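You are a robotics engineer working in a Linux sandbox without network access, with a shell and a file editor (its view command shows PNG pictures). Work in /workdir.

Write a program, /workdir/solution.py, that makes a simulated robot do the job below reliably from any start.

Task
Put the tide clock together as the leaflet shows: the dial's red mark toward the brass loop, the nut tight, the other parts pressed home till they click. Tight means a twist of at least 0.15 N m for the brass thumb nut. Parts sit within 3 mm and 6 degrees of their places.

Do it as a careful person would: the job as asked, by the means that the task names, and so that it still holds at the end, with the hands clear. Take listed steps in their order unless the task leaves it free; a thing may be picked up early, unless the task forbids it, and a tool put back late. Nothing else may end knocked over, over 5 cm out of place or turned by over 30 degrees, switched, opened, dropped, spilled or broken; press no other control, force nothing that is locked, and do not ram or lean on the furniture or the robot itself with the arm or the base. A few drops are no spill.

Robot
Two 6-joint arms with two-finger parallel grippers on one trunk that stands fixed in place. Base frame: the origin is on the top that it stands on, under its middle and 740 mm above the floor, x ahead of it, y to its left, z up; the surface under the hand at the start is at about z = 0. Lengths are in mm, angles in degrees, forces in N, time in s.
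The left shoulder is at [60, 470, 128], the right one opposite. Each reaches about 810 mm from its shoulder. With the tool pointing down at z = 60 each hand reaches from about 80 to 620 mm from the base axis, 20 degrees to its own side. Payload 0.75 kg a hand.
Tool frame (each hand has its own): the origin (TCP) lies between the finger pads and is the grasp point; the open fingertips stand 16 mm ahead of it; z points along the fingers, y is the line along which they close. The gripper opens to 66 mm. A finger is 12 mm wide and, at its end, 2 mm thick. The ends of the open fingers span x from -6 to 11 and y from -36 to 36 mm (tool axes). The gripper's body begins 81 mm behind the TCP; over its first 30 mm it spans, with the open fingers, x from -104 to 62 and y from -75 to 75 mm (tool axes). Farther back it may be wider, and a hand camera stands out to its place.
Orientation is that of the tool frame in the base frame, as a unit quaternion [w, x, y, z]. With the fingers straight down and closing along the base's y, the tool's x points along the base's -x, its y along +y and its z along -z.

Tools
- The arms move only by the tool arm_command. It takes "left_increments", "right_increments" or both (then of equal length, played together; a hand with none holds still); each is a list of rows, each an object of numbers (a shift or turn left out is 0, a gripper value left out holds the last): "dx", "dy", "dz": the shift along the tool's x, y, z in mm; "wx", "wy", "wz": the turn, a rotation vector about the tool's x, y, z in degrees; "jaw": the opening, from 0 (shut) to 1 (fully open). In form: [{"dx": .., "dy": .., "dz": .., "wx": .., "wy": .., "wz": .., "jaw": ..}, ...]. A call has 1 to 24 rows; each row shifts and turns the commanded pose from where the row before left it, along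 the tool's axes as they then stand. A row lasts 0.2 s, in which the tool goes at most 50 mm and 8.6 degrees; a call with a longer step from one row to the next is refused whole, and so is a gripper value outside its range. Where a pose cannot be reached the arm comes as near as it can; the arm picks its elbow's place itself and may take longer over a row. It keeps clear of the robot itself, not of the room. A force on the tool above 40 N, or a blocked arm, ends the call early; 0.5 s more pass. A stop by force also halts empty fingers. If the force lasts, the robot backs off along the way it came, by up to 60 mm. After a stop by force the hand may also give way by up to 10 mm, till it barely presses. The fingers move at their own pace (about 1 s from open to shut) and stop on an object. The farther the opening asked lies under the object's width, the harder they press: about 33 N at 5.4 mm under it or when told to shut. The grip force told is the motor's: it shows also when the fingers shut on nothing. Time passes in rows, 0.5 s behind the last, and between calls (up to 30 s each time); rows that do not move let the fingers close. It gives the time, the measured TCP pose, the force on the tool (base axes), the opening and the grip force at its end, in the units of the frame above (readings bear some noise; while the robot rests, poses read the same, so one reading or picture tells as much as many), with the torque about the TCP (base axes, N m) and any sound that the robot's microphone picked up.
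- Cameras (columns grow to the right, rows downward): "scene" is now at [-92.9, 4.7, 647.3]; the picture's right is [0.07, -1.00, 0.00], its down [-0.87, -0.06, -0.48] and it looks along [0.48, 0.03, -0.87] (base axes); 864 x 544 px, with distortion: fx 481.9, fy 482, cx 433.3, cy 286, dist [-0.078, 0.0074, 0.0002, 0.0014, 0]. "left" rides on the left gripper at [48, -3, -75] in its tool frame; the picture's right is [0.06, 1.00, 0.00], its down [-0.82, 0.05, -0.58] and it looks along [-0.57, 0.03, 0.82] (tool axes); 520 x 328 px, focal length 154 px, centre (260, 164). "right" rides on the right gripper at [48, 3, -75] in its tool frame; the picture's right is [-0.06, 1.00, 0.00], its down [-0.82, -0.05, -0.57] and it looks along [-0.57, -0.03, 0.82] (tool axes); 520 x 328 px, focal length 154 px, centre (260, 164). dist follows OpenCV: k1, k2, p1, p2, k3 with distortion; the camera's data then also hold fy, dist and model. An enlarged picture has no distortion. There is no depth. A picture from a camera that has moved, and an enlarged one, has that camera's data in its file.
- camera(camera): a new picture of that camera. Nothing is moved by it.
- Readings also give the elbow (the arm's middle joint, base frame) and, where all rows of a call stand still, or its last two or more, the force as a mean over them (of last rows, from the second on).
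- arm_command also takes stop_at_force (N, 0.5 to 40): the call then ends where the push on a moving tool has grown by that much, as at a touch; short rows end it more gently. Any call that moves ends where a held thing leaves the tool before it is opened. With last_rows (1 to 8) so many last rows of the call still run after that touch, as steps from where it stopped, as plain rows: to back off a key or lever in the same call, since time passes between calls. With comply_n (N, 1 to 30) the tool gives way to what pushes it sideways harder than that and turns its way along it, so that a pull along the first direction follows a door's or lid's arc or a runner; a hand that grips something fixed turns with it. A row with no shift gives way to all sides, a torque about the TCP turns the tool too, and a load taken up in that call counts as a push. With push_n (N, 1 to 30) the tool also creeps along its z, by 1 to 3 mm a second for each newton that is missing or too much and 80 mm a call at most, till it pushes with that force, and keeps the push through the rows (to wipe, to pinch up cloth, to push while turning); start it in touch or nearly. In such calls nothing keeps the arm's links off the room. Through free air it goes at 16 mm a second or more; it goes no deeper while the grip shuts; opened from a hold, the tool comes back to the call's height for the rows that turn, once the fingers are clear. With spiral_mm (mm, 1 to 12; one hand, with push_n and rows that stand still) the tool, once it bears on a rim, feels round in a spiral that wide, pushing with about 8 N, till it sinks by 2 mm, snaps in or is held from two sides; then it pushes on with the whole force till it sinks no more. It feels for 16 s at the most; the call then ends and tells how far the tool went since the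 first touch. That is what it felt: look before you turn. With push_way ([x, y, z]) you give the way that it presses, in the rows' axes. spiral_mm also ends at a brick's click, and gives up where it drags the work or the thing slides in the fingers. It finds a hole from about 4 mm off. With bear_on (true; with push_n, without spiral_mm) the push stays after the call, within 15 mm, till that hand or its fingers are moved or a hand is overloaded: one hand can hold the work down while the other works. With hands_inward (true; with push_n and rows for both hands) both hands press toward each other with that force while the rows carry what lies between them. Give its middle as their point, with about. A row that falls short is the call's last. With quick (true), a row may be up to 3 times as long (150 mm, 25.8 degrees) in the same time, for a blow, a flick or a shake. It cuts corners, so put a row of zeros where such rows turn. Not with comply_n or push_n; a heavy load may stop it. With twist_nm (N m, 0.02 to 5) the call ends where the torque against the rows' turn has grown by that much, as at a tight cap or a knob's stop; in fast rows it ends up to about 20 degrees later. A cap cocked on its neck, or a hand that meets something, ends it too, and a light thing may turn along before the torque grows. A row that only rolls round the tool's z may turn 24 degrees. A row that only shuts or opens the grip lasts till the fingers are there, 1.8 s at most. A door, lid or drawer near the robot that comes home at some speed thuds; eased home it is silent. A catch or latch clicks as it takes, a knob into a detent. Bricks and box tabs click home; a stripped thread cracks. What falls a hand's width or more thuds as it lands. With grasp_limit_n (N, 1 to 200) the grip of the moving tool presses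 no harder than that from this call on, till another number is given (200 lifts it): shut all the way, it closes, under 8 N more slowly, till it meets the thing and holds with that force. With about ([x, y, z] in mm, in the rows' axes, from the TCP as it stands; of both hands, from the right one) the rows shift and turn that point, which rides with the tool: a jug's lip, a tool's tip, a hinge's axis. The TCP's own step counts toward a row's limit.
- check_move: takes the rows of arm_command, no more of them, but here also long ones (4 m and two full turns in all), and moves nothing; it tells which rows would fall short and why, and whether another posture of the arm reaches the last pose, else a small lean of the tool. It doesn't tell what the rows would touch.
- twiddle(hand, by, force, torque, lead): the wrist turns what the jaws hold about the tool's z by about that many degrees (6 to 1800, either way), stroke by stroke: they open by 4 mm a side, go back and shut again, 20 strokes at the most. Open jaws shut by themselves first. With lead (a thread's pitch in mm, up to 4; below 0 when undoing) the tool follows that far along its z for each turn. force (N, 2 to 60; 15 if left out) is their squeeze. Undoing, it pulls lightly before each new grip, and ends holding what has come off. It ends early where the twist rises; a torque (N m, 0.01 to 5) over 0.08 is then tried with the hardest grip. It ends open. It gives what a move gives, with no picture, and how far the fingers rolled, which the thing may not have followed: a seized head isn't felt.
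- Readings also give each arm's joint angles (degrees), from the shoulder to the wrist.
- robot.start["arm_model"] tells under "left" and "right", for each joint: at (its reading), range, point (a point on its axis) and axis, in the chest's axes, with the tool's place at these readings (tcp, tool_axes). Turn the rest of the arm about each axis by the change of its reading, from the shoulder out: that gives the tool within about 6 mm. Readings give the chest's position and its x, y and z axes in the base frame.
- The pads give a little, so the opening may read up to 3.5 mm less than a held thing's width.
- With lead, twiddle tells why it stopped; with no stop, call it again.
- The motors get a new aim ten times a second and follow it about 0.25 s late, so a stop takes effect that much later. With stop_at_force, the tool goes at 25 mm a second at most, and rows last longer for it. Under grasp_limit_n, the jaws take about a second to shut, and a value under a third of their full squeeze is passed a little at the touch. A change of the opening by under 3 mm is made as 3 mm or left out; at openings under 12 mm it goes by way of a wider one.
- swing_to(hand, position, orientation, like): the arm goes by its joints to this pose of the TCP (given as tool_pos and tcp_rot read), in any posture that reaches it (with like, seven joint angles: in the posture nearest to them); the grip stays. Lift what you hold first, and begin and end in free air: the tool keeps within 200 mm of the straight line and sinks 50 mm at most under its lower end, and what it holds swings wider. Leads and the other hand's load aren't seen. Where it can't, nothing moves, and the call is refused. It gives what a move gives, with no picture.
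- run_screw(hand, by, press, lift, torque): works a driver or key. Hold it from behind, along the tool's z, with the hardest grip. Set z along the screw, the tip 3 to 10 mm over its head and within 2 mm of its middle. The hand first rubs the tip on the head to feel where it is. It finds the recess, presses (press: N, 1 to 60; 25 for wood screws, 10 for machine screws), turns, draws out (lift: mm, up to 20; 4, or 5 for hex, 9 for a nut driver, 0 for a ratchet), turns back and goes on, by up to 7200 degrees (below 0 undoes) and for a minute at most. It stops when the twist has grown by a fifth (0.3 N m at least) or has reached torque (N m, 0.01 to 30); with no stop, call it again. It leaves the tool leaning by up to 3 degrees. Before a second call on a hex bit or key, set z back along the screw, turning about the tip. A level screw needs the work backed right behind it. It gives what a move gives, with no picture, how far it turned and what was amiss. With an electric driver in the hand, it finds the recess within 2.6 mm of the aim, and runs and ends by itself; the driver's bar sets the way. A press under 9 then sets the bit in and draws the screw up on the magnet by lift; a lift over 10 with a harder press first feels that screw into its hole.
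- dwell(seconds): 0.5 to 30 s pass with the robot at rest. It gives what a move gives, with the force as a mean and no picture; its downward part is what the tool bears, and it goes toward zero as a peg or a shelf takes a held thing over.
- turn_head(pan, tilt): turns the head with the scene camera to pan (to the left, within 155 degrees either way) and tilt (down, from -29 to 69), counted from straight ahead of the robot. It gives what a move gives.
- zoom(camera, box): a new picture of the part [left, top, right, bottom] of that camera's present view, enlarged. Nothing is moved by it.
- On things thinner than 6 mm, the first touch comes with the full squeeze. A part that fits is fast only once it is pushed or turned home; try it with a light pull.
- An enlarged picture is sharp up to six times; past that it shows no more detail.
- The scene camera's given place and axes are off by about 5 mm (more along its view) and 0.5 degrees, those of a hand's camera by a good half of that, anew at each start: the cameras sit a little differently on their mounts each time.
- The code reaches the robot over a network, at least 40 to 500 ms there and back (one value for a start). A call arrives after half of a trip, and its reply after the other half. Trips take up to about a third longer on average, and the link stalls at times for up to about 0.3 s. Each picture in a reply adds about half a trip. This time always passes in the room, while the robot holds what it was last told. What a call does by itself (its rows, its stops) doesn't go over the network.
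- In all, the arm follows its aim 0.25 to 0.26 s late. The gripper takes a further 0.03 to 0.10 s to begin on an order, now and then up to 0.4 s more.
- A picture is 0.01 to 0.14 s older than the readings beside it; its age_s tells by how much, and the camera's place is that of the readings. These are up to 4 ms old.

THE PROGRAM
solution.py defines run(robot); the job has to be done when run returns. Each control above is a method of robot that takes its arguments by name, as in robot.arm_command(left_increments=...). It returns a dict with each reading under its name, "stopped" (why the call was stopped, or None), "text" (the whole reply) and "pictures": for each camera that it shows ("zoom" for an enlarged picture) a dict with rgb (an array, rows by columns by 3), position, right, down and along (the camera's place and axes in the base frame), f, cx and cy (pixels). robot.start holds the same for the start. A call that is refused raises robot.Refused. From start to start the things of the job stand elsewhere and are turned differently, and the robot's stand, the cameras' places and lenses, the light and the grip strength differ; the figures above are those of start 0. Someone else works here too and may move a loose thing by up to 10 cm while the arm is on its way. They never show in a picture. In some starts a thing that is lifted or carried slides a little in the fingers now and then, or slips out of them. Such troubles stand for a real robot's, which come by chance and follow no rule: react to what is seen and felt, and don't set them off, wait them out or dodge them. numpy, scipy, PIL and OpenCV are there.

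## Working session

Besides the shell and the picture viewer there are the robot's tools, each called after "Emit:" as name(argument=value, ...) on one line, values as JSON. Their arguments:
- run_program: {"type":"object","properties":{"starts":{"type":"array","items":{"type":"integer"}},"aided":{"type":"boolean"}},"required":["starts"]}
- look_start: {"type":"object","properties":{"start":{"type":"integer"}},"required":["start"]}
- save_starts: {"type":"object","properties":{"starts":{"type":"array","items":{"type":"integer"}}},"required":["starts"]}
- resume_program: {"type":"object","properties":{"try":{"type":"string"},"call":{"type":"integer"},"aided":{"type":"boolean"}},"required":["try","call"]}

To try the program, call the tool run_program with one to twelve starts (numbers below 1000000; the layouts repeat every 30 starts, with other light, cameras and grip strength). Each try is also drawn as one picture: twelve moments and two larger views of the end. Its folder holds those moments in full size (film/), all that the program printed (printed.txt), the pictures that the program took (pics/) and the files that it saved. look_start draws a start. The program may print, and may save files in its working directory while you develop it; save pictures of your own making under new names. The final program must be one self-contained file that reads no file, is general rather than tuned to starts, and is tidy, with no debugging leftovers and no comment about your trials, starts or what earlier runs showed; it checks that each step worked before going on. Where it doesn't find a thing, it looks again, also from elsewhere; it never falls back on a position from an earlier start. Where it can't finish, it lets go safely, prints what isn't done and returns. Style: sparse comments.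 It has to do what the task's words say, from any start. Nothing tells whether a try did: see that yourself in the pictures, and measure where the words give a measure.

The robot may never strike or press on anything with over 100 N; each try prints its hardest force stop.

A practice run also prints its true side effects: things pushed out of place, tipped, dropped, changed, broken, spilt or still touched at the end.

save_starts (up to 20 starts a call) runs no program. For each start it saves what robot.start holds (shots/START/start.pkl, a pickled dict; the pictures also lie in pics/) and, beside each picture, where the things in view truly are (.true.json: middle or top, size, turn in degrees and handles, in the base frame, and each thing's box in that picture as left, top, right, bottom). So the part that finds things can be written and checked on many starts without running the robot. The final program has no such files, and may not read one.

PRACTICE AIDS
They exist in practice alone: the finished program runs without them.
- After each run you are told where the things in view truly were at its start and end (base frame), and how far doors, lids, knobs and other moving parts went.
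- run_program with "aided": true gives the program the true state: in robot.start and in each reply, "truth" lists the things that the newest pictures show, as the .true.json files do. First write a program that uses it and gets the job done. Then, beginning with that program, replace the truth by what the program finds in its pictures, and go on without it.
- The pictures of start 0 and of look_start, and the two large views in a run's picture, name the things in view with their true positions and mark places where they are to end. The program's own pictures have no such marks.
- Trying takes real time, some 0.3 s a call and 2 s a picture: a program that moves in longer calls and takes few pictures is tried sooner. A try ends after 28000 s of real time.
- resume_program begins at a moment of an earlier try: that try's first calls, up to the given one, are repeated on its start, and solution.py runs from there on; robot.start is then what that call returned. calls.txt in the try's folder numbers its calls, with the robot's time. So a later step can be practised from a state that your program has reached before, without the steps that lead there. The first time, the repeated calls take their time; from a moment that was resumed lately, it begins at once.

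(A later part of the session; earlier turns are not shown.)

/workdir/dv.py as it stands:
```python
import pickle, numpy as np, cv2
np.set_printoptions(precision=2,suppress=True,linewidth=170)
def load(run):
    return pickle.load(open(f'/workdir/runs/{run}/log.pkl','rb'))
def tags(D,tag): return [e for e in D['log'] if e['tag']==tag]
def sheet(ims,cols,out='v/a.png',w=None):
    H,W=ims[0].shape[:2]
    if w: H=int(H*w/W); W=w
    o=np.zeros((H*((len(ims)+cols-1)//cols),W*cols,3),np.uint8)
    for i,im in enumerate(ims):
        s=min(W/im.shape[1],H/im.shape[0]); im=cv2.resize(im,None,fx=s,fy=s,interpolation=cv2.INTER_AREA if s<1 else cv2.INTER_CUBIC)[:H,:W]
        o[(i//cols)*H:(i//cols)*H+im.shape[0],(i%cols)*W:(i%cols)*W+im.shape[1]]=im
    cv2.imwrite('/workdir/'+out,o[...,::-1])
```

View /workdir/v/a.png

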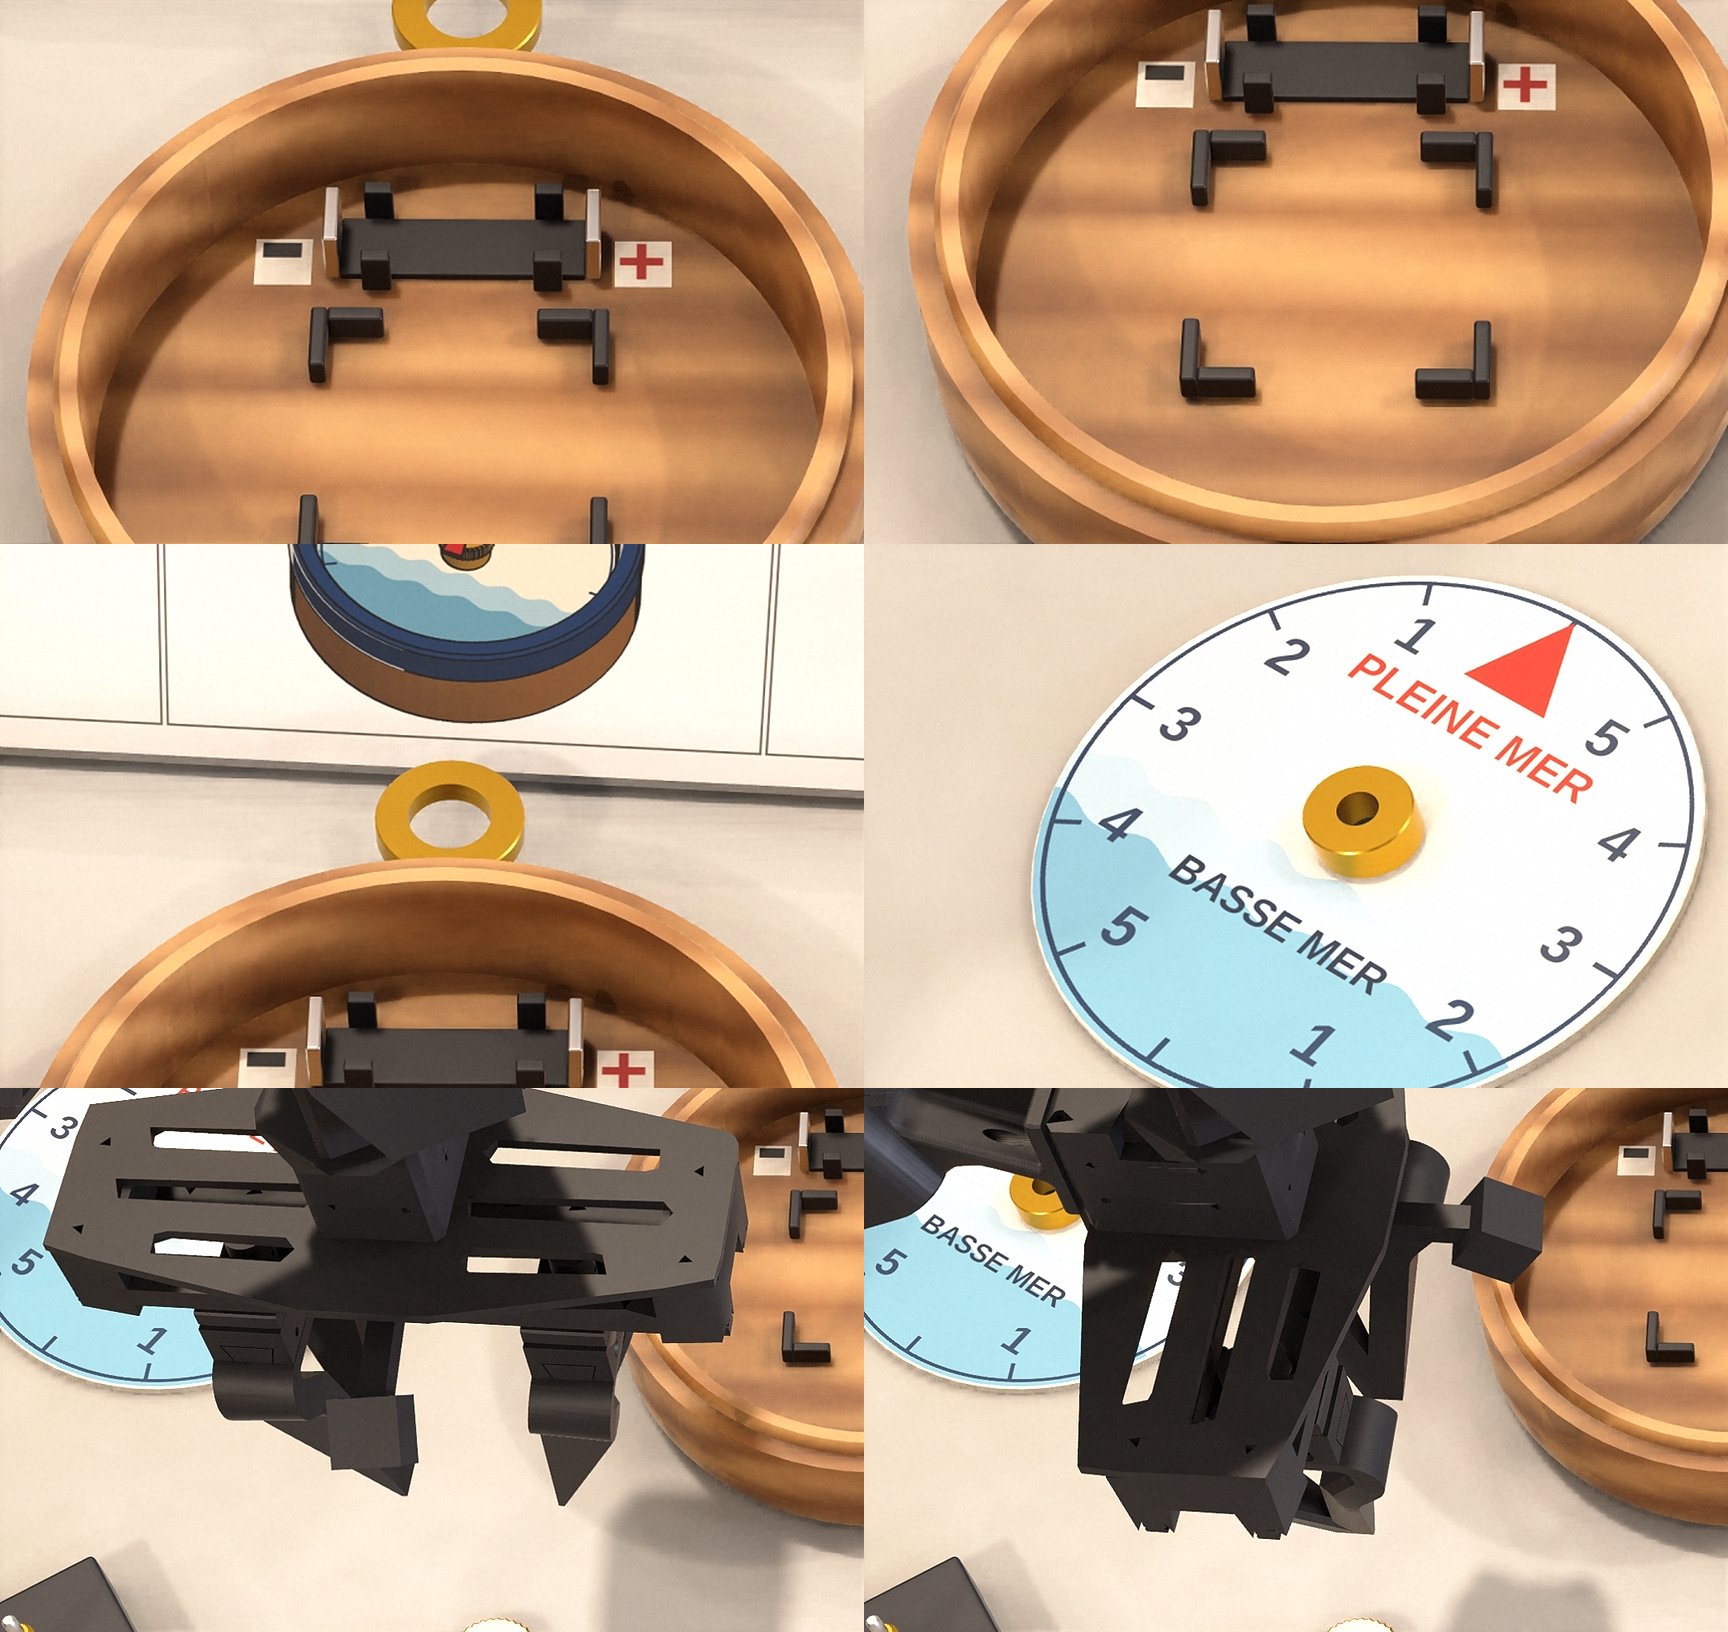

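View /workdir/v/b.png

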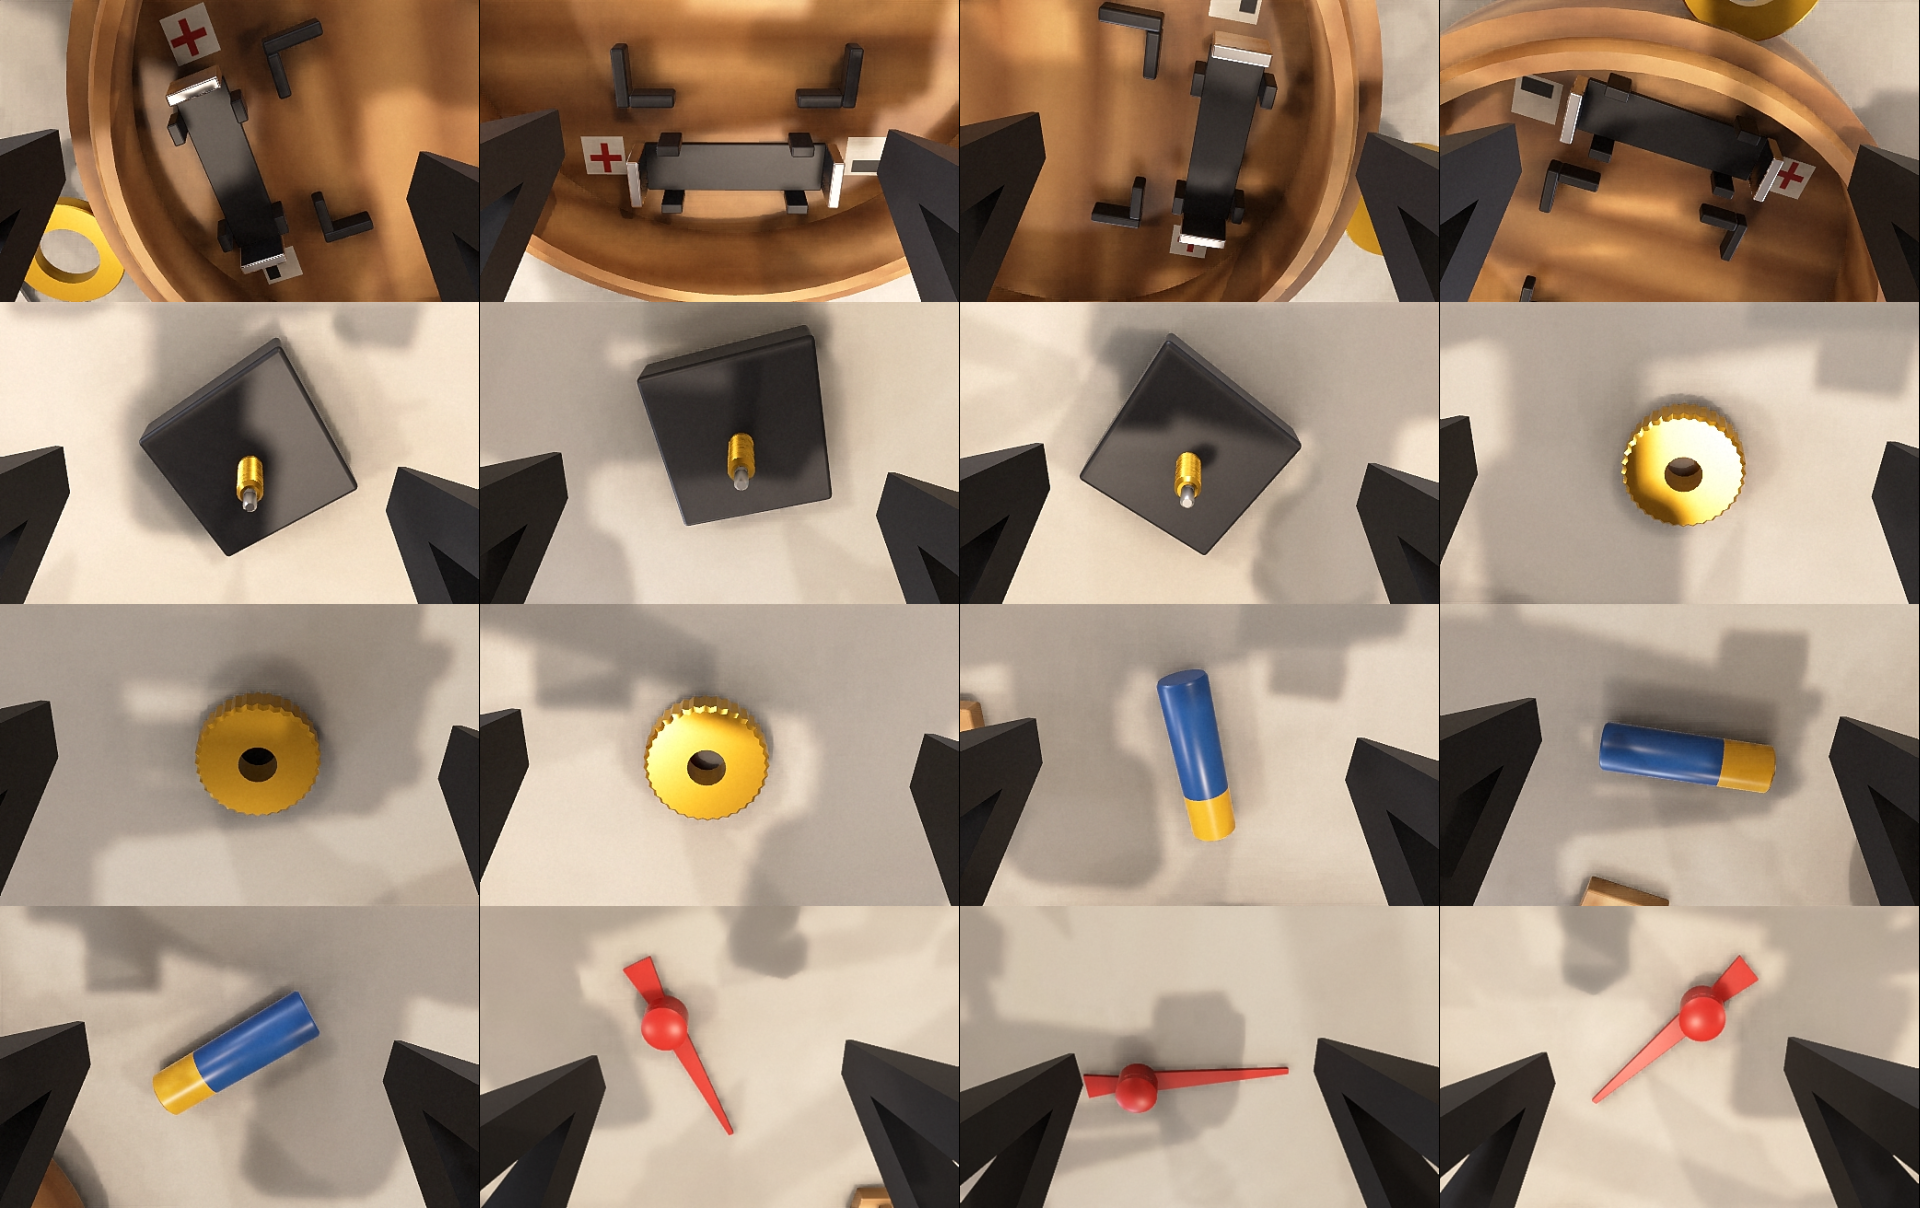

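```bash
cd /workdir; cat >> dv.py <<'EOF'
def proj(p,P):
    d=np.asarray(P,float)-p['position']; z=d@p['along']
    return np.stack([p['cx']+p['f']*(d@p['right'])/z, p['cy']+p['f']*(d@p['down'])/z],-1)
def rect(p,c,yaw,z,box,s,grid=10):
    # top view, local x to the right, local y up
    xs=np.arange(box[0],box[2],1/s); ys=np.arange(box[3],box[1],-1/s); X,Y=np.meshgrid(xs,ys); a=np.radians(yaw)
    P=np.stack([c[0]+X*np.cos(a)-Y*np.sin(a),c[1]+X*np.sin(a)+Y*np.cos(a),X*0+z],-1)
    uv=proj(p,P).astype(np.float32)-0.5
    im=cv2.remap(p['rgb'],uv[...,0],uv[...,1],cv2.INTER_CUBIC)
    if grid:
      for x in range(int(np.ceil(box[0]/grid))*grid,int(box[2]),grid):
        cv2.putText(im,str(x),(int((x-box[0])*s)-8,10),0,0.35,(0,0,255))
        for y in range(int(np.ceil(box[1]/grid))*grid,int(box[3]),grid):
            cv2.drawMarker(im,(int((x-box[0])*s),int((box[3]-y)*s)),(0,255,0),cv2.MARKER_CROSS,5)
            cv2.putText(im,str(y),(0,int((box[3]-y)*s)+4),0,0.35,(0,0,255))
    return im
EOF
python3 - <<'EOF'
from dv import *
D=load('008_start0')
g=lambda t:tags(D,t)[0]['pic']
a=rect(g('s_case'),(356,63.2),-87,6,(-60,-45,60,75),7)
b=rect(g('s_dial'),(378,294),-119,2,(-84,-84,84,84),5)
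sheet([a,b],2)
sheet([rect(g('s_hand'),(118,-179),-65,1.5,(-20,-50,20,50),8),rect(g('s_cell'),(201,32),15-90,7,(-20,-50,20,50),8),rect(g('s_nut'),(216,166),-90,8,(-20,-50,20,50),8),rect(g('s_loop'),(356,63.2),-87,25,(-20,40,20,140),8)],4,'v/b.png')
sheet([g('s_mov')['rgb'],g('s_rim')['rgb'],tags(D,'rim')[0]['pic']['rgb'],tags(D,'jaw')[1]['pic']['rgb']],2,'v/c.png')
EOF
```

```text
(no output)
```

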